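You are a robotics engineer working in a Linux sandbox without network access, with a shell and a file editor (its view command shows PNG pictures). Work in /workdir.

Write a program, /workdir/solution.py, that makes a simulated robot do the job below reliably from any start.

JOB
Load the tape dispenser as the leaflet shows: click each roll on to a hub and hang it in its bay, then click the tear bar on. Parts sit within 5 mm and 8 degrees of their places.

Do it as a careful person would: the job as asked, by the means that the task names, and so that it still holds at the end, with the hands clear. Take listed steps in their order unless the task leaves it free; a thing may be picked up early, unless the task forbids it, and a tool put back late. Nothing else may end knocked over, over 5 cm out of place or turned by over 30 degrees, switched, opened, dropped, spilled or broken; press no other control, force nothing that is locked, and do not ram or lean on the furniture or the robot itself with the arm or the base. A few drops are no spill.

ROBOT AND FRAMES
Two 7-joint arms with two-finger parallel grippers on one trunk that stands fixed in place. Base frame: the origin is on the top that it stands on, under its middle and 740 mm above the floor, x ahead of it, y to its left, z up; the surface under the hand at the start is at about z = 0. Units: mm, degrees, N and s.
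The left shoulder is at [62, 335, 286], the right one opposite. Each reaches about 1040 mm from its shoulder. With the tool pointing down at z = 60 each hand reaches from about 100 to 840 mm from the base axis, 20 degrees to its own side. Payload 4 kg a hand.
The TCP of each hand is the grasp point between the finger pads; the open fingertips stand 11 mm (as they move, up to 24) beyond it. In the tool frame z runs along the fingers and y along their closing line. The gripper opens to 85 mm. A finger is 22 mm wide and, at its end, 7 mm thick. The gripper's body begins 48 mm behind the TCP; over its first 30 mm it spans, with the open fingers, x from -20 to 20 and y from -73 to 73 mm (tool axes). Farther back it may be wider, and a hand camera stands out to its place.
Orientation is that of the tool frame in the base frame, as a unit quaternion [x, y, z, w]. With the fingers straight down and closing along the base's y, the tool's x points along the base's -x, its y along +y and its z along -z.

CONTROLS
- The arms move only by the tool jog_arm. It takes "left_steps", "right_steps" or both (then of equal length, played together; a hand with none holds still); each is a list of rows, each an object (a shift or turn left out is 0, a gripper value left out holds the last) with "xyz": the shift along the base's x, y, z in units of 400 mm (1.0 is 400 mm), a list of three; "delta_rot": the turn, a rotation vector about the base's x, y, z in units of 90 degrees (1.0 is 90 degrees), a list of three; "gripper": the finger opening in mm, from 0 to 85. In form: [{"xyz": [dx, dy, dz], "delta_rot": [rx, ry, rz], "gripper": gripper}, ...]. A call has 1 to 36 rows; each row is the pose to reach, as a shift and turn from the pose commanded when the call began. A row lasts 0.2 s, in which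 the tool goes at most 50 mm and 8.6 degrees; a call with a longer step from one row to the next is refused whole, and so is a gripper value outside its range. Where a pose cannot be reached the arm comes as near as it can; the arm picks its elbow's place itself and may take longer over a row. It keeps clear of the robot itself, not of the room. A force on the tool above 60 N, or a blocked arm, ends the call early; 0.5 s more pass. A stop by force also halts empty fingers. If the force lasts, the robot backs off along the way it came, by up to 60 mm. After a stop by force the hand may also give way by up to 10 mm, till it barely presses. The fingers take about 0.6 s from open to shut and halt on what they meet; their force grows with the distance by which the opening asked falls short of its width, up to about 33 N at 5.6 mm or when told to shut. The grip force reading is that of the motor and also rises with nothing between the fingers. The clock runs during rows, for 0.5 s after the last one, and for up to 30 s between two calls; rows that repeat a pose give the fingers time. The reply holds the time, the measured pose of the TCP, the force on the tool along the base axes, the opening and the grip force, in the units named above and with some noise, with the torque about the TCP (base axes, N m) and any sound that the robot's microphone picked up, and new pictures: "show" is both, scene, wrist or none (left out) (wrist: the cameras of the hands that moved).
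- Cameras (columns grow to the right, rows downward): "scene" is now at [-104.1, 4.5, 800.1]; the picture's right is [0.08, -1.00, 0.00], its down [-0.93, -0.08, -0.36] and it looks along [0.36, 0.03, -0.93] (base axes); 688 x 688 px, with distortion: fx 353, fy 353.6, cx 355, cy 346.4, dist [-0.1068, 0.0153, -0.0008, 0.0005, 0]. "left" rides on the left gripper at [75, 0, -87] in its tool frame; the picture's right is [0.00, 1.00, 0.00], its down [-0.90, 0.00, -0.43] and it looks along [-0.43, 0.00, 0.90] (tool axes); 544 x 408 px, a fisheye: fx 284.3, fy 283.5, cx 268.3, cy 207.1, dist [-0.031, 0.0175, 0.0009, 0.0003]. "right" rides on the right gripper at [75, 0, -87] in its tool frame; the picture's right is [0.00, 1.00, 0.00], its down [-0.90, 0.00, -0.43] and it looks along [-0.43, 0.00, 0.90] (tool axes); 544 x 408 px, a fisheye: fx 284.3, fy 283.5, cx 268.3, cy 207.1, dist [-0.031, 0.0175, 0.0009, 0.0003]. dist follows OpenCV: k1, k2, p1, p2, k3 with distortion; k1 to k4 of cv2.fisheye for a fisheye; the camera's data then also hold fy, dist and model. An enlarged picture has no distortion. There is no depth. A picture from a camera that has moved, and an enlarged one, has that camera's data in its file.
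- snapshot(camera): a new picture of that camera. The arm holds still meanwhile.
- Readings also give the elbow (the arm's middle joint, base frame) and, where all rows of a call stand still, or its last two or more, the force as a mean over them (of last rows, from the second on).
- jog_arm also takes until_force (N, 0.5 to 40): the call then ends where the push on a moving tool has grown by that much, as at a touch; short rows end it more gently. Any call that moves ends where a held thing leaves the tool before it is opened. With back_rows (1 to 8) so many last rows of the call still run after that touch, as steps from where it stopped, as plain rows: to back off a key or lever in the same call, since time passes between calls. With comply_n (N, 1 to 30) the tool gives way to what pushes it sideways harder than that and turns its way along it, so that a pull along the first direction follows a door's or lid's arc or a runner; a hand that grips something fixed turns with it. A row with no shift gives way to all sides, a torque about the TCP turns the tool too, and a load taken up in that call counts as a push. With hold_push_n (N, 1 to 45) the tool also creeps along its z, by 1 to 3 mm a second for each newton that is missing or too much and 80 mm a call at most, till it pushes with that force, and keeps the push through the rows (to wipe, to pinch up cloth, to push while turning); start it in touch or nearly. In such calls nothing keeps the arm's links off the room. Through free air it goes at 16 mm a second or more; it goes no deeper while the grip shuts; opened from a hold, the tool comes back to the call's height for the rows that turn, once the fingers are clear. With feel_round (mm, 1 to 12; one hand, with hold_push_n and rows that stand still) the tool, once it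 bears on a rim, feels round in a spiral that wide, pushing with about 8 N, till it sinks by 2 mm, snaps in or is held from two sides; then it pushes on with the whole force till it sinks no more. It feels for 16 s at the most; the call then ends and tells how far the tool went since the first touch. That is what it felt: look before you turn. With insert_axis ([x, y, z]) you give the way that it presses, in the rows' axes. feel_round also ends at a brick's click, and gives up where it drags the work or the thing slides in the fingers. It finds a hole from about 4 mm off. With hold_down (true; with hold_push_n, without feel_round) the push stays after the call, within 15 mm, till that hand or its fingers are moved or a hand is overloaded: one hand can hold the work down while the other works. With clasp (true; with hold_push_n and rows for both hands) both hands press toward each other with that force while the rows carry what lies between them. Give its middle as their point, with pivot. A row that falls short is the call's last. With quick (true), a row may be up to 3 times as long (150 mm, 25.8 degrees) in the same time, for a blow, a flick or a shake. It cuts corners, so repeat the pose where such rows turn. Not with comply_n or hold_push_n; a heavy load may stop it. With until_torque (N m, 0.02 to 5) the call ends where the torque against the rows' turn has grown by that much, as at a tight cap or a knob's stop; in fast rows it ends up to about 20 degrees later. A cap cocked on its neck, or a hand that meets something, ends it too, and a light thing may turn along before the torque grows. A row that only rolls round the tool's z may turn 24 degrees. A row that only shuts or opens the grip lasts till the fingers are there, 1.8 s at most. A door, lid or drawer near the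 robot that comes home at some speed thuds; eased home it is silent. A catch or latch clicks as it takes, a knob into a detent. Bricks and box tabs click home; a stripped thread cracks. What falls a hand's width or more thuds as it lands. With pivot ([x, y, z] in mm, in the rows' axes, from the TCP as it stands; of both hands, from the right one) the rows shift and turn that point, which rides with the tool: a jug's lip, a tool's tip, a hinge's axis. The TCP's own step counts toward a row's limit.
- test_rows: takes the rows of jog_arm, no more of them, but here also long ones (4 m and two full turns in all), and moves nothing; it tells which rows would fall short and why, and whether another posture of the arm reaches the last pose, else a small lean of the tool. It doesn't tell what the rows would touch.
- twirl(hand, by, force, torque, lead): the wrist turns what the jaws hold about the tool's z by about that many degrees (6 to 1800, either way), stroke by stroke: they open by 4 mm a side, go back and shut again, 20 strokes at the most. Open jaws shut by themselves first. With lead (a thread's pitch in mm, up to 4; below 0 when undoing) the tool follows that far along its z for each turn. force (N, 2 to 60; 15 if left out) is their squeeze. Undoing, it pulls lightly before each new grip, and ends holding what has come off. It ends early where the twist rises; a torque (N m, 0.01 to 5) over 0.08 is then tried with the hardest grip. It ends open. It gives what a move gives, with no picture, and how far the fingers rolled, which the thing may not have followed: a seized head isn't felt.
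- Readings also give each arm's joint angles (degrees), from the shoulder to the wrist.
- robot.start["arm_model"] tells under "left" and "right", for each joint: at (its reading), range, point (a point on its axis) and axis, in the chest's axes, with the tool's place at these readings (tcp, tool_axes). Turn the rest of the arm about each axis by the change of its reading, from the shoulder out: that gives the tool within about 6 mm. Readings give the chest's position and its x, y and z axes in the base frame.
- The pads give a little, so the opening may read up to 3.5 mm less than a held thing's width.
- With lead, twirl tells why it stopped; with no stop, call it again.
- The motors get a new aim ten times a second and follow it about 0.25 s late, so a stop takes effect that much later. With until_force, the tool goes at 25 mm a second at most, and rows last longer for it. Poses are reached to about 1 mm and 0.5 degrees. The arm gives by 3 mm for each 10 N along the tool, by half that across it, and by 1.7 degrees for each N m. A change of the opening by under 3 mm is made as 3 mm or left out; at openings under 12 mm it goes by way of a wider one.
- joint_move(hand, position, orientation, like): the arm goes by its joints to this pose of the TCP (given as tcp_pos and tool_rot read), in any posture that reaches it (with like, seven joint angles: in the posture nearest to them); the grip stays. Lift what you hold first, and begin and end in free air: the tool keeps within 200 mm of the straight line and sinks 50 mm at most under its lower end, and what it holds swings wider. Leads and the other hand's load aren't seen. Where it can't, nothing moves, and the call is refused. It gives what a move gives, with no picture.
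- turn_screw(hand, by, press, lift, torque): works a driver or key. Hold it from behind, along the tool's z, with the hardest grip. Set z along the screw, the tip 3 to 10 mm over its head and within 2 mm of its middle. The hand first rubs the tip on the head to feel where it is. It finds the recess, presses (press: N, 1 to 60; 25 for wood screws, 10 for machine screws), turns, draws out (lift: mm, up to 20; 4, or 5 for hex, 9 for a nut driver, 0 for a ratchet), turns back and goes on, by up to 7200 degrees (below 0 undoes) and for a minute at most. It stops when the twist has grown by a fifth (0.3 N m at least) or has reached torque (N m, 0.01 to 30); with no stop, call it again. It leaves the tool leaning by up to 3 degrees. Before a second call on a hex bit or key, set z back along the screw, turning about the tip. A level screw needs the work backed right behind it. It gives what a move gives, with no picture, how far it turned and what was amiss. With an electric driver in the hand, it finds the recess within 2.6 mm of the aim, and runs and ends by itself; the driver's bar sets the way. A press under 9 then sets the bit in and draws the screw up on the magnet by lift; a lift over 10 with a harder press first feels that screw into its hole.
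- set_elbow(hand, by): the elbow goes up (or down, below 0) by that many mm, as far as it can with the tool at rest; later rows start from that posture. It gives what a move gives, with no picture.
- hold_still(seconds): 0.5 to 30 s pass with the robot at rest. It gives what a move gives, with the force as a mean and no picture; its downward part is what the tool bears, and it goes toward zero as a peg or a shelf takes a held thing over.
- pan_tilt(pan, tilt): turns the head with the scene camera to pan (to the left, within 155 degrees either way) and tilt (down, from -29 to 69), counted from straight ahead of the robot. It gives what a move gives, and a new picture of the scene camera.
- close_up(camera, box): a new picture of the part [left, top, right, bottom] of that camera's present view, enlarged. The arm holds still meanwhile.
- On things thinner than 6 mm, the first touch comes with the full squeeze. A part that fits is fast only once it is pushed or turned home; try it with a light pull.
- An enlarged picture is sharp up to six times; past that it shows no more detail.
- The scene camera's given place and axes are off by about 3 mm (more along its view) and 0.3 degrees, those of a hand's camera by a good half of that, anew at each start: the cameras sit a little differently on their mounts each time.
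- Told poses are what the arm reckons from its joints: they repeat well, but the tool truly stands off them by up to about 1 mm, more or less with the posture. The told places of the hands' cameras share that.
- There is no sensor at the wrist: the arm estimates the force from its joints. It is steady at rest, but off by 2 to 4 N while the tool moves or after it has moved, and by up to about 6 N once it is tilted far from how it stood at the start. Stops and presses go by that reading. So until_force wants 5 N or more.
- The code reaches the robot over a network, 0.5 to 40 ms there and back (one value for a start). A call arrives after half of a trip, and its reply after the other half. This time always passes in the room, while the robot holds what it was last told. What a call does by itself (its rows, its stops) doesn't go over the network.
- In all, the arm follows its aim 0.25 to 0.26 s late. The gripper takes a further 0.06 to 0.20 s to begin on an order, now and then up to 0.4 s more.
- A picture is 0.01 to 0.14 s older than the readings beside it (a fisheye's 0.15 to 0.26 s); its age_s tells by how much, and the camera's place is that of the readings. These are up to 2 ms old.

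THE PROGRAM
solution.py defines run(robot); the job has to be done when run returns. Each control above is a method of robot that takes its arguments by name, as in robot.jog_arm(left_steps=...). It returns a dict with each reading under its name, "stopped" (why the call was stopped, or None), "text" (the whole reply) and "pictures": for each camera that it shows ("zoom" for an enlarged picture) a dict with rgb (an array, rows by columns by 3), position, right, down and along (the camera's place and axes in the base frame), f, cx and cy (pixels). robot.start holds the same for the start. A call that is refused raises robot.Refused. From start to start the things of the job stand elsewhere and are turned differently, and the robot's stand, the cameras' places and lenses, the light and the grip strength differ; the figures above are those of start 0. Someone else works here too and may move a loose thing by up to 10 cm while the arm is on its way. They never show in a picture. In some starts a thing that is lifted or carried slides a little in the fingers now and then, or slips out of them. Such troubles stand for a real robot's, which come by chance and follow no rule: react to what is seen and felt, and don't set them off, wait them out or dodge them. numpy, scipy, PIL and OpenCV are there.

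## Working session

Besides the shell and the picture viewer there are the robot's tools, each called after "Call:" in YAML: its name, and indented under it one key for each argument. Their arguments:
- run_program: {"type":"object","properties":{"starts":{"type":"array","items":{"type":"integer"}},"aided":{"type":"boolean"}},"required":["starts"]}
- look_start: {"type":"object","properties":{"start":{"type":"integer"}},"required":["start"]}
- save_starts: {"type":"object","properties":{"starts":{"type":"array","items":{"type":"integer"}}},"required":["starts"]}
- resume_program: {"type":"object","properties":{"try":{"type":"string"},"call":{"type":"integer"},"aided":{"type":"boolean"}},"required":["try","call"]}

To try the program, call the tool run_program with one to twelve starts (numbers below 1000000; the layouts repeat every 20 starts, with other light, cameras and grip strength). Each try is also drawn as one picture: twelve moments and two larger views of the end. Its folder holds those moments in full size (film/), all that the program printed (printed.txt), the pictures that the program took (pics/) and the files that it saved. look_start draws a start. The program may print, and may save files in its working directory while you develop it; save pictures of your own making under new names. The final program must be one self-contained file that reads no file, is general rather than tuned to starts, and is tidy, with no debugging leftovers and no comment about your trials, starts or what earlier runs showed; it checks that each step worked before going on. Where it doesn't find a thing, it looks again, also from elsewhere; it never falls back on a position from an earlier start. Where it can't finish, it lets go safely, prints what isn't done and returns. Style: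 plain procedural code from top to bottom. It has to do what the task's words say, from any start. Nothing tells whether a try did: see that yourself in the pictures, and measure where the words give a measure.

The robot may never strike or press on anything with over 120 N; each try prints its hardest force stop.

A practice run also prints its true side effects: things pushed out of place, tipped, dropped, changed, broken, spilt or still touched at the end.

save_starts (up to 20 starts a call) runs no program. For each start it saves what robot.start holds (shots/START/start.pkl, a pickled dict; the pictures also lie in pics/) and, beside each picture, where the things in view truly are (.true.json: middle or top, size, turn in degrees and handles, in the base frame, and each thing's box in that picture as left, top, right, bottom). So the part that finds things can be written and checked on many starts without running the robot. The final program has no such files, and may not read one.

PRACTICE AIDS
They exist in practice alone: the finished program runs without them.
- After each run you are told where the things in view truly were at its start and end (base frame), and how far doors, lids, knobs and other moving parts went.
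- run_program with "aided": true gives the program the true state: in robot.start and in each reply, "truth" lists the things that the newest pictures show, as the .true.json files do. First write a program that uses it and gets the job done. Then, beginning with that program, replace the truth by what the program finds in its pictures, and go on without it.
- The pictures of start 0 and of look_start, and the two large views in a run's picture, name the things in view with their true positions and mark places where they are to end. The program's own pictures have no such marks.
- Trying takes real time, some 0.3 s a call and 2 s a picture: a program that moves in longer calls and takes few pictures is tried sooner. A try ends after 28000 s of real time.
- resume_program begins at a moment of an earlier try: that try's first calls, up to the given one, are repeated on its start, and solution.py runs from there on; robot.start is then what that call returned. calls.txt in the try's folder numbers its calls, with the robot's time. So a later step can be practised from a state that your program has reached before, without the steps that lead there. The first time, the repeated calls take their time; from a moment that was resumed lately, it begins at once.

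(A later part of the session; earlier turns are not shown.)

```bash
cd /workdir && cat src/c_robot.py src/d_survey.py
```

```text
# ---------------------------------------------------------------- the robot's controls

class Setback(Exception):
    """A step did not work; the job goes on from a fresh look at the table."""


class NoWay(Setback):
    """No hand can be brought to any of the poses that would serve."""


def command(control, **arguments):
    """Runs a control that moves or waits, keeps its readings and sees that a held thing is still there."""
    reply = state["reading"] = getattr(state["robot"], control)(**arguments)
    trace(control, arguments)  #D
    state["snapped"] |= "snap" in reply["text"]
    held = state["held"]
    if held and opening_of(held["hand"]) < held["width"] - 6:
        state["held"] = None
        raise Setback(f"the {held['kind']} slipped out of the fingers")
    return reply


def tool_pose(hand):
    reading = state["reading"]
    return np.array(reading[hand + "_tcp_pos"], float), Rot.from_quat(reading[hand + "_tool_rot"])


def joint_angles(hand):
    return np.array(state["reading"][hand + "_joint angles"], float)


def opening_of(hand):
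    return state["reading"][hand + "_grip_width"]


def jog(hand, pose, pace=30.0, rest=0, **options):
    """Moves the tool straight to a pose, by at most pace mm a row, then keeps still for some rows."""
    place, turn = tool_pose(hand)
    shift, spin = pose[0] - place, (pose[1] * turn.inv()).as_rotvec(degrees=True)
    count = int(np.clip(max(np.linalg.norm(shift) / pace, np.linalg.norm(spin) / 6) + 1, 1, 36 - rest))
    shares = [(i + 1) / count for i in range(count)] + [1.0] * rest
    rows = [{"xyz": list(shift * s / 400), "delta_rot": list(spin * s / 90)} for s in shares]
    return command("jog_arm", **{hand + "_steps": rows}, **options)


def settle(hand, pose, within=0.5):
    """Brings the tool as near to a pose as the joints allow."""
    for _ in range(3):
        jog(hand, pose, rest=2)
        place, turn = tool_pose(hand)
        if np.linalg.norm((place - pose[0])[:2]) < within and np.degrees((turn * pose[1].inv()).magnitude()) < within:
            break
    if np.linalg.norm(place - pose[0]) > 3:
        raise Setback(f"the {hand} hand fell short of its aim")


def set_fingers(hand, opening):
    command("jog_arm", **{hand + "_steps": [{"gripper": float(opening)}]})


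def view(camera, picture):
    """A picture with its camera's calibrated place; one from a hand also gets what the hand itself hides."""
    if camera == "scene":
        return dict(picture, name=camera, position=picture["position"] + state["scene shift"])
    axes = Rot.from_matrix(np.array([picture["right"], picture["down"], picture["along"]]).T)
    tool = tool_pose(camera)[0], axes * CAMERA_TURN.inv()
    own = [block(*ranges) for ranges in gripper_boxes(opening_of(camera))[:13]]
    return dict(picture, name=camera, position=carry(tool, state["camera place"][camera]), tool=tool, own=[(own, tool)])


def snapshot(camera):
    return keep(view(camera, state["robot"].snapshot(camera=camera)["pictures"][camera]))  #D
    return view(camera, state["robot"].snapshot(camera=camera)["pictures"][camera])


def close_up(camera, place, half):
    """An enlarged picture of what lies within half mm of a place."""
    cam = state["robot"].start["pictures"][camera]
    if camera == "scene":
        cam = view(camera, cam)
    else:
        tool = tool_pose(camera)
        right, down, along = (tool[1] * CAMERA_TURN).as_matrix().T
        cam = dict(cam, position=carry(tool, state["camera place"][camera]), right=right, down=down, along=along)
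    size = np.array(cam["rgb"].shape[1::-1]) - 1.0
    reach = np.clip(cam["f"] * np.arctan2(half, np.linalg.norm(place - cam["position"])), size[0] / 14, size[1] / 2)
    middle = np.clip(project(cam, place), reach, size - reach)
    reply = state["robot"].close_up(camera=camera, box=[*map(float, middle - reach), *map(float, middle + reach)])
    return keep(view(camera, reply["pictures"]["zoom"]))  #D
    return view(camera, reply["pictures"]["zoom"])


def calibrate_camera(hand):
    """Finds where a hand's camera truly sits, from how it sees the open finger pads."""
    if opening_of(hand) < 84:
        set_fingers(hand, 85)
        command("hold_still", seconds=0.5)
    cam = dict(close_up(hand, carry(tool_pose(hand), [0, 0, -8]), 62), own=[])
    tool = cam["tool"]
    pose, _ = best_shift(cam, "pads", tool, 6, across=tool[0] - cam["position"])
    pose, share = fit_pose(cam, "pads", pose, (3, 3, 3, 0.1, 0.1, 0.1))
    note("calibrate", hand, carry(inverse(pose), cam["position"]), share)  #D
    if share > 0.6:
        state["camera place"][hand] = carry(inverse(pose), cam["position"])
        state["calibrated"].add(hand)


# ---------------------------------------------------------------- arm postures and free space

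CELL, MAP_LOW, MAP_SIZE = 2.0, np.array([-200.0, -800.0]), (550, 900)
MARGINS = (0, 2, 4, 6, 8, 12, 16, 22, 30, 44, 56, 70)
MOST_ROLL = 15.0  # how far the line on which the fingers close may be off the level


def arm_points(hand, angles):
    """For rows of joint angles: a point on each joint's axis, these axes, the TCP and the tool's axes."""
    model, reading = state["robot"].start["arm_model"][hand], state["reading"]
    turn = np.tile(np.array(reading["chest axes"], float).T, (len(angles), 1, 1))
    shift = np.tile(np.array(reading["chest position"], float), (len(angles), 1))
    points, axes = [], []
    for i, (point, axis) in enumerate(zip(np.array(model["point"]), np.array(model["axis"]))):
        points.append(turn @ point + shift)
        axes.append(turn @ axis)
        turn = turn @ Rot.from_rotvec(np.outer(angles[:, i] - model["at"][i], unit(axis)), degrees=True).as_matrix()
        shift = points[-1] - turn @ point
    return np.stack(points, 1), np.stack(axes, 1), turn @ model["tcp"] + shift, turn @ np.array(model["tool_axes"]).T


def solve_angles(hand, places, turns, angles, rounds):
    """Joint angles near the given ones that reach the poses, and which of them do."""
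    angles = np.array(angles, float)
    for _ in range(rounds):
        points, axes, tcp, tool = arm_points(hand, angles)
        spin = Rot.from_matrix(turns @ tool.transpose(0, 2, 1)).as_rotvec()
        miss = np.c_[(places - tcp) / 300, spin]
        slopes = np.concatenate([np.cross(axes, tcp[:, None] - points) / 300, axes], 2)
        step = slopes @ np.linalg.solve(slopes.transpose(0, 2, 1) @ slopes + 0.002 * np.eye(6), miss[..., None])
        step = np.degrees(step[..., 0])
        angles += step / np.maximum(1, abs(step).max(1, keepdims=True) / 20)
    return (angles + 180) % 360 - 180, np.linalg.norm(miss, axis=1) < 0.005


def first_guess(hand, places, turns, outward):
    """Rough joint angles for tool poses, with the elbow swung outward by some degrees."""
    side = 1 if hand == "left" else -1
    wrist = places - 309 * turns[:, :, 2] - arm_points(hand, np.zeros((1, 7)))[0][0, 1]
    inward = -side * np.degrees(np.arctan2(wrist[:, 1], wrist[:, 0]))
    angles = np.tile([-outward, 30 + 0.3 * abs(outward), -1.1 * outward, 100, 0.5 * outward, 55, 0], (len(places), 1))
    angles[:, 0] += inward
    _, axes, _, tool = arm_points(hand, angles)
    spin = Rot.from_matrix(turns @ tool.transpose(0, 2, 1)).as_quat()
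    angles[:, 6] = np.degrees(2 * np.arctan2((spin[:, :3] * axes[:, 6]).sum(1), spin[:, 3]))
    return angles


def paint(heights, corners, top):
    """Raises the height map to top over the outline of some corners."""
    cells = cv2.convexHull(np.round((corners[:, :2] - MAP_LOW) / CELL)[:, ::-1].astype(np.int32))
    heights[cv2.fillConvexPoly(np.zeros(MAP_SIZE, np.uint8), cells, 1).astype(bool) & (heights < top)] = top


def map_obstacles(leave_out=()):
    """Maps how high everything stands, grown by each of the margins."""
    heights = state["clutter"].copy()
    paint(heights, block((-70, 60), (-32, 32), (0, 1))[0], 100)
    paint(heights, ring(50, 0, 16)[:, :3], 60)
    paint(heights, block((-150, 22), (-24, 24), (0, 1))[0], 900)
    for hand in HANDS:
        shoulder = arm_points(hand, np.zeros((1, 7)))[0][0, 0]
        paint(heights, ring(52, 0, 16, 0, shoulder)[:, :3], 340)
    for thing in state["things"]:
        if not any(thing is other for other in leave_out):
            for corners, _ in SHAPES[thing["kind"]]["solids"]:
                corners = carry(thing["pose"], corners)
                paint(heights, corners, corners[:, 2].max())
    state["grown"] = []
    for step in range(int(MARGINS[-1] / CELL) + 1):
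        if step * CELL in MARGINS:
            state["grown"].append(heights)
        heights = cv2.dilate(heights, cv2.getStructuringElement((cv2.MORPH_CROSS, cv2.MORPH_RECT)[step % 2], (3, 3)))


def clearance(points):
    """How far points are from the mapped obstacles, up to the largest margin."""
    i, j = np.moveaxis(np.clip(np.round((points[..., :2] - MAP_LOW) / CELL), 0, np.array(MAP_SIZE) - 1).astype(int), -1, 0)
    gaps = np.full(points.shape[:-1], float(MARGINS[-1]))
    for margin, heights in zip(MARGINS, state["grown"]):
        gaps = np.minimum(gaps, np.maximum(margin, points[..., 2] - heights[i, j]))
    return gaps


def fill(boxes, spacing):
    """Points all through some boxes."""
    grids = [np.meshgrid(*[np.linspace(a, b, int(abs(b - a) / spacing) + 2) for a, b in ranges]) for ranges in boxes]
    return np.vstack([np.stack(grid, -1).reshape(-1, 3) for grid in grids])


def placed(points, places, turns):
    """Tool-frame points at each of many tool poses."""
    return places[:, None] + points @ turns.transpose(0, 2, 1)


def arm_line(hand, angles):
    """Points along the middle of an arm, from the shoulder to the fingers."""
    points, _, tcp, _ = arm_points(hand, angles)
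    t = np.linspace(0, 1, 8)[:, None]
    bends = [points[:, 1], points[:, 3], points[:, 5], tcp]
    return np.concatenate([a[:, None] + t * (b - a)[:, None] for a, b in zip(bends, bends[1:])], 1)


def other_hand(hand):
    return HANDS[1 - HANDS.index(hand)]


def posture_cost(hand, angles, other_angles):
    """How awkward postures are; infinite where the arm would meet something or a joint's end."""
    limits = np.array(state["robot"].start["arm_model"][hand]["range"])
    spare = np.minimum(angles - limits[:, 0], limits[:, 1] - angles)
    line_points = arm_line(hand, angles)
    other = arm_line(other_hand(hand), np.array([other_angles], float))[0]
    between = np.linalg.norm(line_points[:, :, None] - other, axis=3).min((1, 2))
    around = clearance(line_points[:, 7:21]).min(1)
    elbow = line_points[:, 7]
    cost = (np.maximum(0, 22 - spare) ** 2).sum(1) / 40 + np.maximum(0, 35 - angles[:, 3]) / 4
    cost += np.maximum(0, abs(elbow[:, 1]) - 500) / 12 + np.maximum(0, 430 - elbow[:, 2]) / 20
    cost += np.maximum(0, 230 - between) / 10 + (70 - around) / 4 + np.maximum(0, -angles[:, 1]) / 10
    return np.where((spare.min(1) > 3) & (between > 130) & (around > 50) & (elbow[:, 2] > 300), cost, np.inf)


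def way_is_clear(hand, start, end):
    """Whether the arm and its load stay clear of everything on the way between two postures."""
    angles = start + np.linspace(0, 1, 25)[1:, None] * (end - start)
    _, _, tcp, tool = arm_points(hand, angles)
    body, held = fill(gripper_boxes(opening_of(hand)), 25), state["held"]
    if held and held["hand"] == hand:
        body = np.vstack([body, carry(held["in hand"], corners_of(held["kind"]))])
    gaps = clearance(placed(body, tcp, tool)).min(1)
    needed = np.minimum(22, np.minimum(gaps[0] + 2 * np.arange(24), gaps[-1] + 2 * np.arange(24)[::-1]))
    lines = arm_line(hand, angles)
    other = arm_line(other_hand(hand), joint_angles(other_hand(hand))[None])[0]
    between = np.linalg.norm(lines[:, :, None] - other, axis=3).min((1, 2))
    wide = abs(lines[:, 7:, 1]).max(1)
    return bool((gaps >= np.maximum(needed, 8)).all() and clearance(lines[:, 7:21]).min() > 50 and between.min() > 125
                and wide.max() < max(560, wide[0], wide[-1]) + 25 and lines[:, :, 0].max() < max(600, tcp[[0, -1], 0].max()))


def travel(hand, pose, angles):
    """Takes the tool through free air to a pose, in the given posture. Gives whether it got there."""
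    start, end = joint_angles(hand), np.array(angles, float)
    ways = [[end]]
    ends = arm_points(hand, np.array([start, end]))[2]
    for lift in (60, 130, 220):
        halfway = np.array([(2 * start + end) / 3, (start + 2 * end) / 3])
        _, _, tcp, tool = arm_points(hand, halfway)
        tcp[:, 2] = ends[:, 2].max() + lift
        over, reached = solve_angles(hand, tcp, tool, halfway, 15)
        if reached.all():
            ways.append([*over, end])
    folded = [np.r_[a[0] + a[2], REST_ANGLES[hand][1:6], a[6]] for a in (start, end)]
    for stop in folded:
        stop[0] = np.clip((stop[0] + 180) % 360 - 180, -30, 30)
    ways += [[folded[0], end], [folded[1], end], [*folded, end]]
    for way in ways:
        if all(way_is_clear(hand, a, b) for a, b in zip([start] + way, way)):
            break
    else:
        note("no clear way", hand, start, end)  #D
        return False
    stops = []
    for a, b in zip([start] + way, way):
        count = int(abs(b - a)[:6].max() / 70) + 1
        stops += [a + (b - a) * (i + 1) / count for i in range(count)]
    _, _, places, turns = arm_points(hand, np.array(stops))
    poses = [(place, Rot.from_matrix(turn)) for place, turn in zip(places[:-1], turns)] + [pose]
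    for (place, turn), stop in zip(poses, stops):
        try:
            reply = command("joint_move", hand=hand, position=list(place), orientation=list(turn.as_quat()), like=list(stop))
        except state["robot"].Refused as refusal:
            note("refused", refusal, stop)  #D
            return False
        if reply["stopped"]:
            raise Setback(f"the {hand} hand was stopped on its way: {reply['stopped']}")
    return bool(np.linalg.norm(tool_pose(hand)[0] - pose[0]) < 10)


def park(hand):
    """Folds an arm up, out of the other's way and of the scene camera's view."""
    rest = np.array(REST_ANGLES[hand], float)
    _, _, places, turns = arm_points(hand, rest[None])
    for lift in (0, 80, 120):
        if np.linalg.norm(tool_pose(hand)[0] - places[0]) < 20:
            return
        if lift:
            jog(hand, raised(tool_pose(hand), lift))
        map_obstacles()
        travel(hand, (places[0], Rot.from_matrix(turns[0])), rest)


def tightness(poses, openings):
    """What it costs to bring a hand to tool poses for lack of room; infinite where it doesn't fit."""
    places, turns = np.array([p[0] for p in poses]), np.array([p[1].as_matrix() for p in poses])
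    fingers = np.vstack([fill(gripper_boxes(opening)[:4], 7) for opening in openings])
    gaps = np.sort(clearance(placed(fingers, places, turns)), 1)[:, [0, 10, 40]]
    body_gap = clearance(placed(fill(gripper_boxes(max(openings))[4:], 14), places, turns)).min(1)
    return np.where((gaps[:, 0] > 1.0) & (body_gap > 5), (12 / (gaps + 1)).sum(1) + 150 / (body_gap + 1), np.inf)


def slant_cost(poses, most_roll):
< truncated lines 309-365 >
...----------------------------------------------------------- finding the things

CELLS = np.stack(np.meshgrid(*[low + CELL * np.arange(size) for low, size in zip(MAP_LOW, MAP_SIZE)], indexing="ij"), -1)

# Redness, blueness and brightness, as logarithms of their ratio to the table's, and how much they vary.
TINTS = {"table": ((0, 0, -0.15), (0.045, 0.04, 0.45)), "hub": ((0.14, 0.055, 0.3), (0.05, 0.05, 0.28)),
         "pink": ((0.43, 0.13, 0), (0.1, 0.07, 0.45)), "yellow": ((0.23, -0.5, -0.1), (0.08, 0.15, 0.45)),
         "green": ((-0.23, -0.19, -0.2), (0.09, 0.08, 0.45)), "blue": ((-0.05, 0.45, -0.55), (0.1, 0.15, 0.45)),
         "black": ((0.13, 0.04, -0.95), (0.06, 0.07, 0.35)), "bar": ((0.58, -0.33, -0.3), (0.12, 0.09, 0.4)),
         "holder": ((0.38, -0.28, -0.15), (0.08, 0.08, 0.3)), "dispenser": ((0.36, -0.12, -1.1), (0.11, 0.15, 0.45))}
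OUTLINES = {"holder": (160, 28), "dispenser": (114, 50), "bar": (108, 7)}

# The tilts of the axle at which the round parts can come to rest, the likeliest first.
TILTS = {"hub": (0, 32, 100, 60, 142, 180), "roll": (0, 90, 25, 55), "loaded": (0, 22, 90, 55, 158, 125, 180)}


def things_of(kind):
    return [thing for thing in state["things"] if thing["kind"] == kind]


def forget(thing):
    state["things"] = [other for other in state["things"] if other is not thing]


def kind_of(part):
    """A roll counts as another kind of thing once it is clicked on to a hub."""
    return part + " loaded" if part in ROLLS and part in state["clicked"] else part


def tints_from_above(cam):
    """The picture's tints at the map's cells; where the picture doesn't reach, they are like nothing."""
    pixels = project(cam, np.dstack([CELLS, np.full(MAP_SIZE, 14.0)]))
    logs = np.log(sample(smooth(cam), pixels) + 8.0)
    tints = np.dstack([logs[..., 0] - logs[..., 1], logs[..., 2] - logs[..., 1], logs.mean(2)])
    tints[~in_picture(cam, pixels)] = 9
    middle = tints[(abs(CELLS[..., 0] - 270) < 220) & (abs(CELLS[..., 1] - 100) < 500)]
    greenish = middle[(middle[:, 0] + 0.3 * middle[:, 1] < -0.02) & (middle[:, 2] > 3.8)]
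    return tints - np.median(greenish, 0) if len(greenish) > 300 else tints + 9


def likeness(tints, kind):
    mean, spread = np.array(TINTS[kind.split()[0]], np.float32)
    return np.exp(-((((tints - mean) / spread) ** 2).sum(2) / 4) ** 2)


def stencil(half, yaw=None, hollow=(0, 0)):
    """An averaging filter: a disc or a turned rectangle, with or without a hollow middle."""
    count = int(np.hypot(*half) / CELL) + 1
    x, y = np.meshgrid(*[np.arange(-count, count + 1) * CELL] * 2, indexing="ij")
    if yaw is None:
        inside = (np.hypot(x, y) <= half[0]) & (np.hypot(x, y) >= hollow[0])
    else:
        c, s = np.cos(np.radians(yaw)), np.sin(np.radians(yaw))
        along, across = abs(c * x + s * y), abs(c * y - s * x)
        inside = (along <= half[0]) & (across <= half[1]) & ((along >= hollow[0]) | (across >= hollow[1]))
    return (inside / inside.sum()).astype(np.float32)


def peaks(scores, least, apart, most):
    """The cells of the highest scores that lie some way apart."""
    scores, found = scores.copy(), []
    while len(found) < most and scores.max() > least:
        cell = np.unravel_index(scores.argmax(), scores.shape)
        found.append(cell)
        cv2.circle(scores, (int(cell[1]), int(cell[0])), int(apart / CELL), 0, -1)
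    return found


def long_candidates(kind, alike, ground):
    """Poses at which a long thing's colour fills its outline, with table round it."""
    half, yaws = np.array(OUTLINES[kind]), np.arange(0, 180, 4)
    scores = []
    for yaw in yaws:
        around = stencil(half + 22, yaw, half + 8)
        inside = cv2.filter2D(alike, -1, stencil(half, yaw)) - cv2.filter2D(alike, -1, around)
        scores.append(inside * np.minimum(1, 2 * cv2.filter2D(ground, -1, around)))
    scores = np.array(scores)
    height = BAR_HALF[2] if kind == "bar" else 0
    return [(np.r_[CELLS[cell], height], about(UP, yaws[scores[:, cell[0], cell[1]].argmax()]))
            for cell in peaks(scores.max(0), 0.2, 60, 3)]


def round_candidates(cam, kind, alike, ground):
    """Upright poses at which a hub's or a roll's colour forms a spot with table round it, and no part is known."""
    radius = 15 if kind == "hub" else 23
    around = stencil((radius + 26, 0), hollow=(radius + 14, 0))
    scores = cv2.filter2D(alike, -1, stencil((radius, 0))) - cv2.filter2D(alike, -1, around)
    scores *= np.minimum(1, 2 * cv2.filter2D(ground, -1, around))
    cells = peaks(scores, 0.25, 2 * radius, 9) if kind == "hub" else peaks(scores, 0.15, 2 * radius, 3)
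    known = [on_level(cam, thing["pose"][0], 14.0)[:2] for thing in state["things"] if thing["kind"] not in OUTLINES]
    return [(on_level(cam, np.r_[CELLS[cell], 14.0], rest_height(kind, LEVEL)), LEVEL) for cell in cells
            if all(np.linalg.norm(CELLS[cell] - place) > 24 for place in known)]


def on_level(cam, points, height):
    """Where the lines of sight through some points cross a height."""
    rays = points - cam["position"]
    return cam["position"] + rays * (height - cam["position"][2]) / np.minimum(rays[..., 2:], -1)


def disc(width):
    return cv2.getStructuringElement(cv2.MORPH_ELLIPSE, (int(width / CELL) | 1,) * 2)


def broad(mask, width):
    """The parts of a mask that are at least so wide."""
    return cv2.morphologyEx(mask.astype(np.uint8), cv2.MORPH_OPEN, disc(width)) > 0


def covered_by(cam, things):
    """The cells that some things cover in a picture, with the rim of their shadows."""
    cover = np.zeros(MAP_SIZE, np.float32)
    for thing in things:
        paint(cover, on_level(cam, carry(thing["pose"], corners_of(thing["kind"])), 14.0), 1)
    return cv2.dilate(cover, disc(20)) > 0


def hiding(cam, thing=None):
    """What may hide a thing from a camera: the other things and what is held."""
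    pairs = [(SHAPES[other["kind"]]["solids"], other["pose"]) for other in state["things"] if other is not thing]
    held = state["held"]
    if held and held["hand"] == cam["name"]:
        pairs.append((SHAPES[held["kind"]]["solids"], chain(cam["tool"], held["in hand"])))
    return pairs


def slacks_of(kind):
    """How far a guessed pose may be off, in the thing's own axes; a second one holds its height or its tilt."""
    if kind in ("holder", "dispenser"):
        return [(4, 4, 1.5, 0.2, 0.2, 2), (4, 4, 0.01, 0.01, 0.01, 2)]
    return [(4, 4, 1.5, 0.1, 1, 2)] if kind == "bar" else [(3, 3, 3, 8, 8, 0.01), (1, 1, 1, 0.1, 0.1, 0.01)]


def best_fit(cam, kind, guesses, reach, others):
    """Fits a thing from the likeliest of some guessed poses. Gives the best pose and its share of matched edges."""
    shifted = sorted((best_shift(cam, kind, guess, reach, others) for guess in guesses), key=lambda row: -row[1])
    fits = []
    for guess, _ in shifted[:3]:
        for slack in slacks_of(kind):
            pose, _ = fit_pose(cam, kind, guess, slack, others, guess[1], (2.5, 2.5, 1.8, 1.2, 0.8))
            fits.append(fit_pose(cam, kind, pose, slacks_of(kind)[0], others, pose[1], (0.8, 0.5, 0.5)))
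    return max(fits, key=lambda fit: fit[1])


def rest_height(kind, turn):
    return -turn.apply(corners_of(kind))[:, 2].min()


def resting(cam, kind, place, turn):
    """The pose on the line of sight through a place at which a thing rests on the holder, the dispenser or the table."""
    height = rest_height(kind, turn)
    for carrier, top in (("holder", HOLDER_TOP), ("dispenser", RAIL_TOP)):
        above = on_level(cam, place, height + top)
        for thing in things_of(carrier):
            if (abs(carry(inverse(thing["pose"]), above)[:2]) < np.array(OUTLINES[carrier]) - 5).all():
                return above, turn
    return on_level(cam, place, height), turn


def ways_to_rest(kind, turn):
    """Groups of turns in which a thing may come to rest; the bar keeps the heading of the given turn."""
    if kind == "bar":
        flat = about(UP, heading(turn))
        return [[flat], [flat * about(ALONG, 90)], [flat * about(ACROSS, pitch) for pitch in (-14, -7, 7, 14)]]
    tilts = TILTS["roll" if kind in ROLLS else kind.split()[-1]] if kind not in OUTLINES else ()
    return [[about(about(UP, yaw).apply(ACROSS), tilt) for yaw in range(0, 360 if tilt % 180 else 1, 20)]
            for tilt in tilts]


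def fit_thing(cam, kind, guesses, reach, others):
    """Fits a thing as guessed, or else in another way in which it may rest there, if that is clearly better."""
    pose, share = best_fit(cam, kind, guesses, reach, others)
    place = pose[0] if kind == "bar" else guesses[0][0]
    for turns in ways_to_rest(kind, pose[1]):
        if share < (0.65 if cam["name"] == "scene" else 0.75):
            fit = best_fit(cam, kind, [resting(cam, kind, place, turn) for turn in turns], max(reach, 8), others)
            pose, share = fit if fit[1] > share + 0.1 else (pose, share)
    return pose, share


def hole_seats(kind):
    """The poses of a hub, or of a roll on a hub, in the holder's holes."""
    height = HOLDER_TOP + HUB_HALF + (0 if kind == "hub" else ROLL_SEAT if "loaded" in kind else ROLL_SEAT + 2)
    return [(carry(holder["pose"], [x, 0, height]), LEVEL) for holder in things_of("holder") for x in HOLES]


def final_seats(kind):
    """The poses that the bar or a loaded roll is to end in."""
    return [chain(dispenser["pose"], seat) for dispenser in things_of("dispenser") for seat in SEATS.get(kind, [])]


def sits_in(thing, seats, gap=4.5, angle=7.0):
    """Whether a thing has one of some poses, but for a turn about its axle."""
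    place, turn = thing["pose"]
    ways = np.eye(3)[[0, 2] if thing["kind"] == "bar" else [2]]
    return any(np.linalg.norm(place - seat[0]) < gap and
               all(angle_between(turn.apply(way), seat[1].apply(way)) < angle for way in ways) for seat in seats)


def grounded(cam, kind, pose):
    """A pose seen from afar, slid along the line of sight on to whatever must carry it."""
    for seat in final_seats(kind) + (hole_seats(kind) if kind not in OUTLINES else []):
        if sits_in(dict(kind=kind, pose=(on_level(cam, pose[0], seat[0][2]), pose[1])), [seat], 6, 12):
            return seat
    return resting(cam, kind, *pose)


def right_way_round(cam, pose):
    """The dispenser's cheeks look alike from both sides. Its dark base tells them apart, or its known heading."""
    poses = pose, chain(pose, (2 * SLOT_Y * ACROSS, about(UP, 180)))
    if state["placed"]:
        return min(poses, key=lambda pose: (pose[1] * state["heading"].inv()).magnitude())
    rail = line([-100, -48, 12], [100, -48, 12], 40)[:, :3]
    return min(poses, key=lambda pose: sample(smooth(cam), project(cam, carry(pose, rail))[None]).mean())


def confirm(cam, kind, candidate):
    """Looks closely at a candidate pose, and keeps the thing if its edges are there."""
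    near = close_up(cam["name"], candidate[0], OUTLINES[kind][0] + 40 if kind in OUTLINES else 45)
    others = hiding(near)
    if kind in OUTLINES:
        yaws = (-2, 0, 2, 178, 180, 182) if kind == "dispenser" else (-2, 0, 2)
        pose, share = fit_thing(near, kind, [(candidate[0], about(UP, yaw) * candidate[1]) for yaw in yaws], 24, others)
        if kind == "dispenser":
            pose, share = best_fit(near, kind, [right_way_round(near, pose)], 3, others)
    else:
        seats = [seat for seat in hole_seats(kind) if np.linalg.norm(on_level(near, seat[0], 14.0) - candidate[0]) < 20]
        pose, share = fit_thing(near, kind, [candidate] + seats, 10, others)
    mark("confirm", near, kind, pose, share)  #D
    if share > 0.55:
        state["things"].append({"kind": kind, "pose": grounded(near, kind, pose), "seen by": cam["name"]})


def failures_at(place):
    """How often a part could not be taken at a place."""
    return sum(np.linalg.norm((place - other)[:2]) < 25 for other in state["failed at"])


def still_sought(kind):
    """How many things of a kind are neither found nor held."""
    total = len(ROLLS.keys() - state["clicked"]) if kind == "hub" else 1
    under_rolls = [roll for colour in ROLLS for roll in things_of(colour) if sits_in(roll, hole_seats(colour))]
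    held = bool(state["held"]) and state["held"]["kind"] == kind
    return total - len(things_of(kind)) - held - (len(under_rolls) if kind == "hub" else 0)


def all_kinds():
    return ["dispenser", "holder", "bar", *map(kind_of, ROLLS), "hub"]


def scan(cam):
    """Adds what a picture shows to the known things and to the bare parts of the table."""
    tints = tints_from_above(cam)
    table = likeness(tints, "table") > 0.3
    for kind in all_kinds():
        if still_sought(kind) <= 0:
            continue
        ground = table | covered_by(cam, things_of("holder") + things_of("dispenser"))
        alike = likeness(tints, kind)
        if kind in OUTLINES:
            candidates = long_candidates(kind, alike, ground.astype(np.float32))
        else:
            candidates = round_candidates(cam, kind, alike * ~broad(~ground, 80), ground.astype(np.float32))
        if kind in state["placed"]:
            candidates = [seat for seat in final_seats(kind)[:1] if in_picture(cam, project(cam, seat[0]))] + candidates
        for candidate in sorted(candidates, key=lambda pose: failures_at(pose[0])):
            if still_sought(kind) > 0:
                confirm(cam, kind, candidate)
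    state["bare"] |= broad(table, 8) | covered_by(cam, state["things"])
    map_clutter()


def map_clutter():
    """Guesses the height of all that is neither table nor a known thing: small things are low,
    large ones higher, and the large ones at the back are leaflets that lean away."""
    large = broad(~state["bare"], 100)
    slope = np.cumsum(large & (CELLS[..., 0] > 440), 0) * CELL * 1.75
    heights = np.maximum(broad(~state["bare"], 10) * 25.0, large * np.clip(slope + 10, 45, 275))
    heights[CELLS[..., 0] > 730] = 900
    state["clutter"] = heights.astype(np.float32)


def survey(needed):
    """Looks the whole table over afresh, and from more places for as long as a needed kind is missing."""
    for hand in HANDS:
        park(hand)
    command("hold_still", seconds=0.5)
    free = [hand for hand in HANDS if not state["held"] or state["held"]["hand"] != hand]
    for hand in free:
        if hand not in state["calibrated"]:
            calibrate_camera(hand)
    state["things"], state["bare"] = [], np.zeros(MAP_SIZE, bool)
    scan(snapshot("scene"))
    scan(snapshot("left"))
    for x, y, yaw in ((280, 450, 180), (280, 0, 180), (300, 250, 0), (300, -200, 0), (250, 600, 90), (250, -300, 270)):
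        if all(things_of(kind) or still_sought(kind) <= 0 for kind in needed):
            return
        poses = [(np.array([x, y, 220.0]), about(UP, yaw + more) * DOWN) for more in (0, -30, 30)]
        try:
            hand, _ = come_above(poses, {hand: 0 for hand in free}, (85,), 30)
        except Setback:
            continue
        command("hold_still", seconds=0.5)
        scan(snapshot(hand))
```

```bash
cd /workdir && cat src/e_steps.py src/z_debug.py
```

```text
# ---------------------------------------------------------------- measuring, taking and setting down

HOVER = 60.0  # how far above its place a part is carried
DETOUR = 80.0  # the cost of a grasp in which a part has to be laid down again


def riders(carrier):
    """The parts that sit in the holder or in the dispenser."""
    seats = {"holder": hole_seats, "dispenser": final_seats}.get(carrier["kind"], lambda kind: [])
    return [thing for thing in state["things"] if sits_in(thing, seats(thing["kind"]))]


def align_scene(error):
    """Corrects the scene camera, and all that it alone has seen, by one more of its errors that a hand has found."""
    state["scene errors"].append(state["scene shift"] + error * [1, 1, 0])
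    change = np.median(state["scene errors"], 0) - state["scene shift"]
    state["scene shift"] = state["scene shift"] + change
    for thing in state["things"]:
        if thing["seen by"] == "scene":
            thing["pose"] = thing["pose"][0] + change, thing["pose"][1]


def locate(cam, thing, reach):
    """Measures a thing that lies within reach of where it is thought to be. Gives whether it is there."""
    kind, old, others = thing["kind"], thing["pose"], hiding(cam, thing)
    guess = (old[0] * [1, 1, 0], swing(axle(old), UP) * old[1]) if kind in ("holder", "dispenser") else old
    pose, share = fit_thing(cam, kind, [guess], reach, others)
    mark("locate", cam, kind, pose, share)  #D
    if share < 0.52:
        return False
    if kind not in OUTLINES:
        way = axle(pose) * (-1 if kind in ROLLS and axle(pose) @ axle(old) < 0 else 1)
        pose = pose[0], swing(axle(old), way) * old[1]
    pose = on_level(cam, pose[0], max(pose[0][2], rest_height(kind, pose[1]) - 0.4)), pose[1]
    seated = [(rider, chain(inverse(old), rider["pose"])) for rider in riders(thing)]
    if thing["seen by"] == "scene" and np.linalg.norm(pose[0] - old[0]) < 13:
        align_scene(pose[0] - old[0])
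    for part, seat in seated + [(thing, (np.zeros(3), LEVEL))]:
        part.update({"pose": chain(pose, seat), "seen by": cam["name"]})
    return True


def measure(hand, thing, half, reach, at=None):
    """Measures a thing in a hand's close-up of it, or of some place on it."""
    cam = close_up(hand, thing["pose"][0] if at is None else at, half)
    if not locate(cam, thing, reach):
        raise Setback(f"the {thing['kind']} is not where it was")


def size_of(kind):
    """The half width of a picture that shows a part whole."""
    return {"hub": 32, "bar": 120}.get(kind, 38)


def check_hold():
    """Measures how the held thing sits in the fingers."""
    held = state["held"]
    kind, hand = held["kind"], held["hand"]
    cam = close_up(hand, chain(tool_pose(hand), held["in hand"])[0], size_of(kind))
    tool, fits = cam["tool"], []
    for slide, tip in [(0, 0)] + [(slide, tip) for slide in (0, 5) for tip in (0, -10, 10, -22, 22)]:
        place, turn = held["in hand"]
        pose = chain(tool, (place + UP * slide, about(ACROSS, tip) * turn))
        pose, _ = best_shift(cam, kind, pose, 6 if fits else 3, across=tool[0] - cam["position"])
        for _ in range(2):
            pose, share = fit_pose(cam, kind, pose, (2, 1, 2, 1.5, 5, 1.5), axes=tool[1])
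        fits.append((pose, share))
        if share > 0.78:
            break
    pose, share = max(fits, key=lambda fit: fit[1])
    mark("held", cam, kind, pose, share)  #D
    note("   in hand", held["in hand"][0], "->", chain(inverse(tool), pose)[0], (chain(inverse(tool), pose)[1] * held["in hand"][1].inv()).as_rotvec(degrees=True))  #D
    if share < 0.5:
        raise Setback(f"the {kind} doesn't sit in the fingers as it should")
    held["in hand"] = chain(inverse(tool), pose)


def grasp_pose(yaw, pitch, width, low):
    """A tool pose in a part's frame, with the pads' lowest corner at the height low."""
    if abs(pitch) > 90:
        return chain((np.zeros(3), about(ACROSS, 180)), grasp_pose(yaw, pitch - np.sign(pitch) * 180, width, low))
    turn = about(UP, yaw) * about(ACROSS, pitch) * DOWN
    side, slant = (1 if pitch > 0 else -1), np.radians(abs(pitch))
    corner = about(UP, yaw).apply([side * (11 * np.cos(slant) - 6 * np.sin(slant)), 0, low])
    return corner - turn.apply([-side * 11, 0, fingertip(width)]), turn


def grip_of(thing):
    """How a part is gripped: its width, the pads' lowest height on it, and the tool's headings and pitches."""
    kind = thing["kind"]
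    if kind == "bar":
        return 2 * BAR_HALF[1], -3.0, (0, 180), (0, -15, 15, -30, 30, -45, 45)
    if kind == "hub" and axle(thing["pose"])[2] < -0.85:  # on its head, it can be had only by its flange
        return 36.0, -2.0, YAWS, (-135, 135)
    if kind == "hub":
        return 29.2, -6.5, YAWS, (0, -15, 15, -30, 30, -45, 45, -55, 55, -75, 75, -90, 90)
    if kind in ROLLS:
        return 2 * ROLLS[kind], -6.0, YAWS, (0, -15, 15, -30, 30, -45, 45, -55, 55)
    return 2 * ROLLS[kind.split()[0]], -6.5, YAWS, (-40, -45, -50, -60, 60, -75, 75, -90, 90, -105, 105, -120, 120, -135, 135)


def hub_in_holder():
    return next((hub for hub in things_of("hub") if sits_in(hub, hole_seats("hub"))), None)


def destination(kind):
    """Where a part goes next: the thing that takes it, the poses that it may have there, and their costs."""
    if kind == "bar":
        return things_of("dispenser")[0], final_seats(kind), [0, 0]
    if "loaded" in kind:
        seats = [chain(final_seats(kind)[0], (np.zeros(3), about(UP, spin))) for spin in range(0, 360, 5)]
        return things_of("dispenser")[0], seats, [0] * len(seats)
    if kind in ROLLS:
        hub = hub_in_holder()
        return hub, [(hub["pose"][0] + UP * (ROLL_SEAT + 2), about(UP, yaw)) for yaw in YAWS], [0] * len(YAWS)
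    seats, costs = [], []
    for place, _ in hole_seats("hub"):
        room = min(np.linalg.norm(carry(thing["pose"], corners_of(thing["kind"]))[:, :2] - place[:2], axis=1).min()
                   for thing in state["things"] if thing["kind"] != "holder")
        seats += [(place, about(UP, yaw)) for yaw in YAWS]
        costs += [abs(place[1] - 50) / 25 + max(0, 70 - room) / 3 if room > 32 else np.inf] * len(YAWS)
    return things_of("holder")[0], seats, costs


def part_of(target):
    """The things that the fingers are meant to come close to at a target."""
    return [] if target["kind"] == "holder" else [target, *riders(target)]


def onward_costs(kind, grasps, width):
    """For each hand, what it costs to bring a part to its destination in each of some grasps."""
    target, seats, costs = destination(kind)
    map_obstacles(part_of(target))
    onward = {hand: np.full(len(grasps), np.inf) for hand in HANDS}
    for i, grasp in enumerate(grasps):
        poses = [chain(seat, grasp) for seat in seats]
        for cost, hand, _, _ in rank_poses(poses, {hand: costs for hand in HANDS}, (width, width + 12), HOVER, 48):
            onward[hand][i] = min(onward[hand][i], cost)
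    return onward


def inspect(thing):
    """Measures a thing from straight above."""
    poses = [(np.r_[thing["pose"][0][:2], 110.0], about(UP, yaw) * DOWN) for yaw in YAWS]
    hand, _ = come_above(poses, {hand: 0 for hand in HANDS}, (85,), 10)
    command("hold_still", seconds=0.5)
    measure(hand, thing, size_of(thing["kind"]) + 18, 14)


def grasps_on(thing):
    """The width at which a part is gripped, the tool poses in its frame, and their costs for each hand.
    A part that lies on its side, where the fingers can't have it as usual, is gripped from top to bottom."""
    kind = thing["kind"]
    width, low, yaws, pitches = grip_of(thing)
    grasps = [grasp_pose(yaw, pitch, width, low) for pitch in pitches for yaw in yaws]
    poses = [chain(thing["pose"], grasp) for grasp in grasps]
    map_obstacles([thing])
    if abs(axle(thing["pose"])[2]) < 0.25 and np.isinf(slant_cost(poses, MOST_ROLL) + tightness(poses, (width + 14,))).all():
        heights = corners_of(kind)[:, 2]
        width, middle = np.ptp(heights), UP * (heights.min() + heights.max()) / 2
        turns = [about(UP, yaw) * about(ALONG, side) for yaw in yaws for side in (-90, 90)]
        back = fingertip(width) + (2.5 if kind == "bar" else -3.5)
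        grasps = [(middle + turn.apply([aside, 0, -back]), turn) for aside in (0, -7, 7) for turn in turns]
        return width, grasps, {hand: np.full(len(grasps), DETOUR) for hand in HANDS}
    onward = onward_costs(kind, grasps[::len(yaws)], width)
    note("onward", {h: onward[h].round(1).tolist() for h in HANDS})  #D
    detours = DETOUR + np.abs(pitches) / 5
    return width, grasps, {hand: np.repeat(np.minimum(onward[hand], detours), len(yaws)) for hand in HANDS}


def take(thing):
    """Takes a part in the grasp that serves best here and at its destination, and lifts it.
    Where no grasp serves at both, it is taken only to be laid down better."""
    kind = thing["kind"]
    width, grasps, costs = grasps_on(thing)
    openings = (width, width + 14)
    state["failed at"].append(thing["pose"][0])
    for _ in range(4):
        planned = thing["pose"]
        try:
            hand, index = come_above([chain(planned, grasp) for grasp in grasps], costs, openings, HOVER, [thing])
        except NoWay:
            inspect(thing)
            continue
        set_fingers(hand, openings[1])
        measure(hand, thing, size_of(kind) + 18, 14)
        for holder in things_of("holder"):
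            if (abs(carry(inverse(holder["pose"]), thing["pose"][0])[:2]) < (200, 70)).all() and thing["pose"][0][2] < 24:
                locate(close_up(hand, thing["pose"][0], 110), holder, 12)
        map_obstacles([thing])
        pose = chain(thing["pose"], grasps[index])
        if angle_between(axle(planned), axle(thing["pose"])) < 8 and np.isfinite(tightness([pose], openings)[0]):
            break
    else:
        raise Setback(f"there is no room to take the {kind}")
    settle(hand, raised(pose, 26), within=1.0)
    measure(hand, thing, size_of(kind), 2)
    pose = chain(thing["pose"], grasps[index])
    if jog(hand, pose, pace=4, until_force=8)["stopped"] and jog(hand, pose, pace=2, until_force=8)["stopped"]:
        raise Setback(f"the fingers met something at the {kind}")
    settle(hand, pose, within=0.7)
    set_fingers(hand, 0)
    if not width - 5 < opening_of(hand) < width + 2:
        set_fingers(hand, openings[1])
        raise Setback(f"the fingers missed the {kind}")
    forget(thing)
    state["failed at"].pop()
    state["snapped"] = False
    state["held"] = {"kind": kind, "hand": hand, "width": width, "in hand": chain(inverse(tool_pose(hand)), thing["pose"]),
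                     "tries": 2 if costs[hand][index] < DETOUR else 0}
    jog(hand, raised(tool_pose(hand), 12), pace=4)
    jog(hand, raised(tool_pose(hand), HOVER - 12), rest=2)
    check_hold()


def lower(hand, pose, start):
    """Lowers the tool from start mm above a pose till it bears. Gives how far above the pose that was."""
    settle(hand, raised(pose, start))
    for _ in range(3):
        before = tool_pose(hand)[0][2]
        if not jog(hand, raised(pose, -5), pace=1.2, until_force=6)["stopped"]:
            return -5.0
        height = tool_pose(hand)[0][2]
        if height - pose[0][2] < 1.5 or before - height < 1:
            break
    note("   bears at", tool_pose(hand)[0] - pose[0])  #D
    return height - pose[0][2]


def release_width(held):
    return held["width"] + (6 if held["kind"] == "bar" else 11)


def let_go():
    """Opens the fingers a little and draws them up. Gives the part as it was left."""
    held, state["held"] = state["held"], None
    hand = held["hand"]
    thing = {"kind": held["kind"], "pose": chain(tool_pose(hand), held["in hand"]), "seen by": hand}
    state["things"].append(thing)
    set_fingers(hand, release_width(held))
    jog(hand, raised(tool_pose(hand), HOVER - 10), pace=10, rest=2)
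    return thing


def put():
    """Brings the held part to its destination, lowers it into its seat and lets go."""
    held = state["held"]
    kind, hand, width = held["kind"], held["hand"], held["width"]
    held["tries"] -= 1
    target, seats, costs = destination(kind)
    entry = {"hub": 11, "bar": 13}.get(kind, 22 if kind in ROLLS else 37)
    rise = max(HOVER, entry + 45)

    def tool_goal(seat):
        return chain(seat, inverse(held["in hand"]))

    _, index = come_above([tool_goal(seat) for seat in seats], {hand: costs}, (width, width + 12), rise, part_of(target))
    for _ in range(3):
        seat = destination(kind)[1][index]
        place, turn = raised(tool_goal(seat), rise)
        back = turn.apply([0, 0, 0] if kind == "bar" else [-1, 0, 0]) * [1, 1, 0]
        jog(hand, (place + back * max(0, 20 + 1.3 * np.degrees(np.arcsin(turn.apply([1, 0, 0])[2]))), turn), rest=3)
        measure(hand, target, {"hub": 42, "holder": 90}.get(target["kind"], 140 if kind == "bar" else 100), 14, seat[0])
        if kind in ROLLS and hub_in_holder() is not target:
            measure(hand, the("holder"), 110, 14, target["pose"][0])
            measure(hand, target, 42, 14)
            if hub_in_holder() is not target:
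                return
        seat = destination(kind)[1][index]
        jog(hand, raised(tool_goal(seat), entry + 12), rest=2)
        check_hold()
        if -3 < lower(hand, tool_goal(seat), entry) < 2.5:
            break
        jog(hand, raised(tool_goal(seat), entry + 12), pace=5)
    else:
        raise Setback(f"the {kind} won't go into its seat")
    thing = let_go()
    measure(hand, thing, size_of(kind) + 8, 4)
    note("   off seat", thing["pose"][0] - seat[0], angle_between(axle(thing["pose"]), axle(seat)))  #D
    if kind in ROLLS and sits_in(thing, [seat]):
        forget(target)
    elif in_place(kind):
        state["placed"].add(kind)
        state["heading"] = target["pose"][1]


def lay_down():
    """Lays the held part on a free spot of the table, as upright as the grasp allows.
    The bar that was taken on its side is rolled so far that it falls on to its face."""
    held = state["held"]
    kind, hand, openings = held["kind"], held["hand"], (held["width"], release_width(held))
    map_obstacles()
    room = cv2.distanceTransform((state["grown"][0] == 0).astype(np.uint8), cv2.DIST_L2, 3) * CELL
    remote = np.linalg.norm((CELLS - [320, 100 if hand == "left" else 0]) * [1.5, 1], axis=2) / 8
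    outline = carry(held["in hand"], SHAPES[kind]["edges"][::5, :3])
    fingers = np.vstack([fill(gripper_boxes(opening)[:4], 50) for opening in openings])
    rolled = kind == "bar" and abs(axle(held["in hand"])[1]) > 0.7
    leans = [about(ALONG, 50), about(ALONG, -50)] if rolled else [about(ACROSS, lean) for lean in range(-50, 51, 10)]
    poses, costs = [], []
    for cell in peaks(100 + np.minimum(room, 70) - remote, 0, 70, 8):
        for turn in [about(UP, yaw) * lean * DOWN for yaw in range(0, 360, 30) for lean in leans]:
            points = turn.apply(outline)
            height = max(-points[:, 2].min(), 2.5 - turn.apply(fingers)[:, 2].min())
            place = np.r_[CELLS[cell] - turn.apply(held["in hand"][0])[:2], height]
            gap = sample(room, ((place + points)[None, :, 1::-1] - MAP_LOW[::-1]) / CELL).min()
            tilt = angle_between(axle((place, turn * held["in hand"][1])), UP)
            poses.append((place, turn))
            costs.append((tilt if kind == "hub" else min(tilt, 180 - tilt)) / 2 + remote[cell] / 4 + 300 / gap if gap > 8 else np.inf)
    _, index = come_above(poses, {hand: np.array(costs)}, openings, HOVER, most_roll=55 if rolled else MOST_ROLL)
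    lower(hand, poses[index], 10)
    let_go()
    raise Setback(f"the {kind} had to be laid down")


def press(thing, seats):
    """Presses the bar or a roll home with the fingertips, if it lies ready in one of some seats."""
    kind = thing["kind"]
    if kind == "bar":
        opening, top, yaws, near = 0, BAR_HALF[2], (0, 180), part_of(the("dispenser"))
    else:
        opening, top, yaws, near = 35, ROLL_HALF, YAWS, [thing]

    def tool_goal(yaw):
        return thing["pose"][0] + UP * (top + fingertip(opening)), about(UP, heading(thing["pose"][1]) + yaw) * DOWN

    costs = {hand: 2 * (tool_pose(hand)[0][2] > 300) for hand in HANDS}
    hand, index = come_above([tool_goal(yaw) for yaw in yaws], costs, (opening,), 45, near)
    set_fingers(hand, opening)
    measure(hand, thing, size_of(kind), 8)
    if not sits_in(thing, seats(kind)):
        measure(hand, the("dispenser" if kind == "bar" else "holder"), 130, 14, thing["pose"][0])
        measure(hand, thing, size_of(kind), 8)
        if not sits_in(thing, seats(kind)):
            return
    pose = tool_goal(yaws[index])
    if -4 < lower(hand, pose, 6) < 4:
        for force in (18, 26, 35, 45):
            if not state["snapped"]:
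                command("jog_arm", **{hand + "_steps": [{"xyz": [0, 0, 0]}] * 6}, hold_push_n=force)
    jog(hand, raised(tool_pose(hand), 25), pace=8)
    jog(hand, raised(pose, 45), rest=2)
    if not state["snapped"]:
        raise Setback(f"the {kind} didn't click")
    state["snapped"] = False
    state["clicked"].add(kind)
    thing["kind"] = kind_of(kind)
    measure(hand, thing, size_of(kind), 5)


# ---------------------------------------------------------------- the job

def in_place(kind):
    return any(sits_in(thing, final_seats(kind)) for thing in things_of(kind))


def undone():
    """The parts that are not yet clicked and in their place, in the leaflet's order."""
    return [part for part in [*ROLLS, "bar"] if part not in state["clicked"] or not in_place(kind_of(part))]


def needed_kinds():
    """The kinds of thing that are already placed or that the next steps need."""
    part = next((colour for colour in ROLLS if colour + " loaded" not in state["placed"]), "bar")
    return ["dispenser", *state["placed"], kind_of(part)] + (["holder", "hub"] if kind_of(part) in ROLLS else [])


def the(kind):
    if not things_of(kind):
        raise Setback(f"the {kind} is not to be seen")
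    return things_of(kind)[0]


def next_hub():
    """The hub that is most in the way at the holder, of those that have given the least trouble."""
    def rank(hub):
        place = carry(inverse(the("holder")["pose"]), hub["pose"][0])
        return failures_at(hub["pose"][0]), np.linalg.norm(np.maximum(abs(place[:2]) - OUTLINES["holder"], 0))

    return min([the("hub")] + things_of("hub"), key=rank)


def next_step(part):
    """Does the next step for a roll or for the bar."""
    held, kind = state["held"], kind_of(part)
    the("holder" if kind in ROLLS else "dispenser")
    if held and held["tries"] > 0 and (hub_in_holder() or held["kind"] not in ROLLS):
        put()
    elif held:
        lay_down()
    elif kind == "bar" and in_place(kind):
        press(the(kind), final_seats)
    elif kind in ROLLS and sits_in(the(kind), hole_seats(kind)):
        press(the(kind), hole_seats)
    elif kind in ROLLS and not hub_in_holder():
        take(next_hub())
    else:
        take(the(kind))


def back_off():
    """Draws both hands up, clear of the things on the table."""
    for hand in HANDS:
        height = tool_pose(hand)[0][2]
        if height < 100:
            jog(hand, raised(tool_pose(hand), 115 - height), pace=10)


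def give_up():
    """Lets go of what is held, clears the hands away and tells what isn't done."""
    for step in (back_off, lambda: state["held"] and lay_down(), lambda: state["held"] and set_down_here(),
                 lambda: [park(hand) for hand in HANDS]):
        try:
            step()
        except (Setback, state["robot"].Refused) as setback:
            print(f"While clearing away: {setback}.")
    print("Not done:", ", ".join(undone()))


def set_down_here():
    """Lowers the held part straight on to whatever is under it and lets go."""
    hand = state["held"]["hand"]
    jog(hand, raised(tool_pose(hand), 10 - tool_pose(hand)[0][2]), pace=10, until_force=6)
    let_go()


def run(robot):
    state.update({"robot": robot, "reading": robot.start, "things": [], "bare": np.zeros(MAP_SIZE, bool),
                  "held": None, "snapped": False, "clicked": set(), "placed": set(), "failed at": [],
                  "camera place": {hand: CAMERA_PLACE for hand in HANDS}, "calibrated": set(),
                  "scene shift": np.zeros(3), "scene errors": []})
    map_clutter()
    effort = [0] * (len(ROLLS) + 2)
    while max(effort) < 45:
        try:
            back_off()
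            survey(needed_kinds())
            note("SURVEY", state["scene shift"], *[f"\n   {t['kind']} {pose_text(t['pose'])}" for t in state["things"]])  #D
            if not undone():
                print("The dispenser is loaded.")
                return
            while undone() and max(effort) < 45:
                effort[len(state["placed"])] += 1
                note("STEP", undone()[0], "held", state["held"] and state["held"]["kind"])  #D
                next_step(undone()[0])
        except (Setback, robot.Refused) as setback:
            effort[len(state["placed"])] += 4
            print(f"Looking again, as {setback}.")
            note("SETBACK", state["reading"]["time_s"], setback)  #D
    give_up()
import pickle
np.set_printoptions(precision=2, suppress=True, linewidth=200)
def note(*a):
    with open('log.txt', 'a') as f:
        print(*[round(x, 2) if isinstance(x, float) else x for x in a], file=f)
def trace(control, arguments):
    r = state['reading']
    hs = [h for h in HANDS if h + '_steps' in arguments or arguments.get('hand') == h] or list(HANDS)
    extra = [l for l in r['text'].split('\n') if not l.startswith(('left_', 'right_', 'chest', 'head', 'time_s')) and 'joints allow' not in l]
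    for h in hs:
        e = (tool_pose(h)[1] * Rot.from_quat([0, 1, 0, 0]).inv()).as_euler('ZYX', degrees=True)
        note('   ', r['time_s'], control[:5], h[0], r[h + '_tcp_pos'], np.round(e, 1).tolist(), 'F', r[h + '_contact_force'], 'g', r[h + '_grip_width'],
             *(['j', [round(a) for a in r[h + '_joint angles']], 'like', [round(a) for a in arguments['like']]] if 'like' in arguments else []),
             {k: v for k, v in arguments.items() if k in ('until_force', 'hold_push_n')} or '', r['stopped'] or '', ' | '.join(extra))
def keep(cam):
    state['kept'] = state.get('kept', 0) + 1
    cam['id'] = state['kept']
    with open(f"c{state['kept']:03d}.pkl", 'wb') as f:
        pickle.dump({k: (cv2.imencode('.png', v)[1] if k == 'rgb' else v) for k, v in cam.items() if k not in ('smooth',)}, f)
    return cam
def pose_text(pose):
    a = axle(pose)
    return f"{np.round(pose[0], 1)} tilt {angle_between(a, UP):.1f} toward {np.degrees(np.arctan2(a[1], a[0])):.0f} yaw {pose[1].as_euler('ZYX', degrees=True)[0]:.1f}"
def mark(tag, cam, kind, pose, share, others=()):
    note('SEE', cam.get('id'), tag, kind, pose_text(pose), 'share', float(share))
    with open('marks.pkl', 'ab') as f:
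        pickle.dump((cam.get('id'), tag, kind, pose, share, [(len(s), p) for s, p in others]), f)
```

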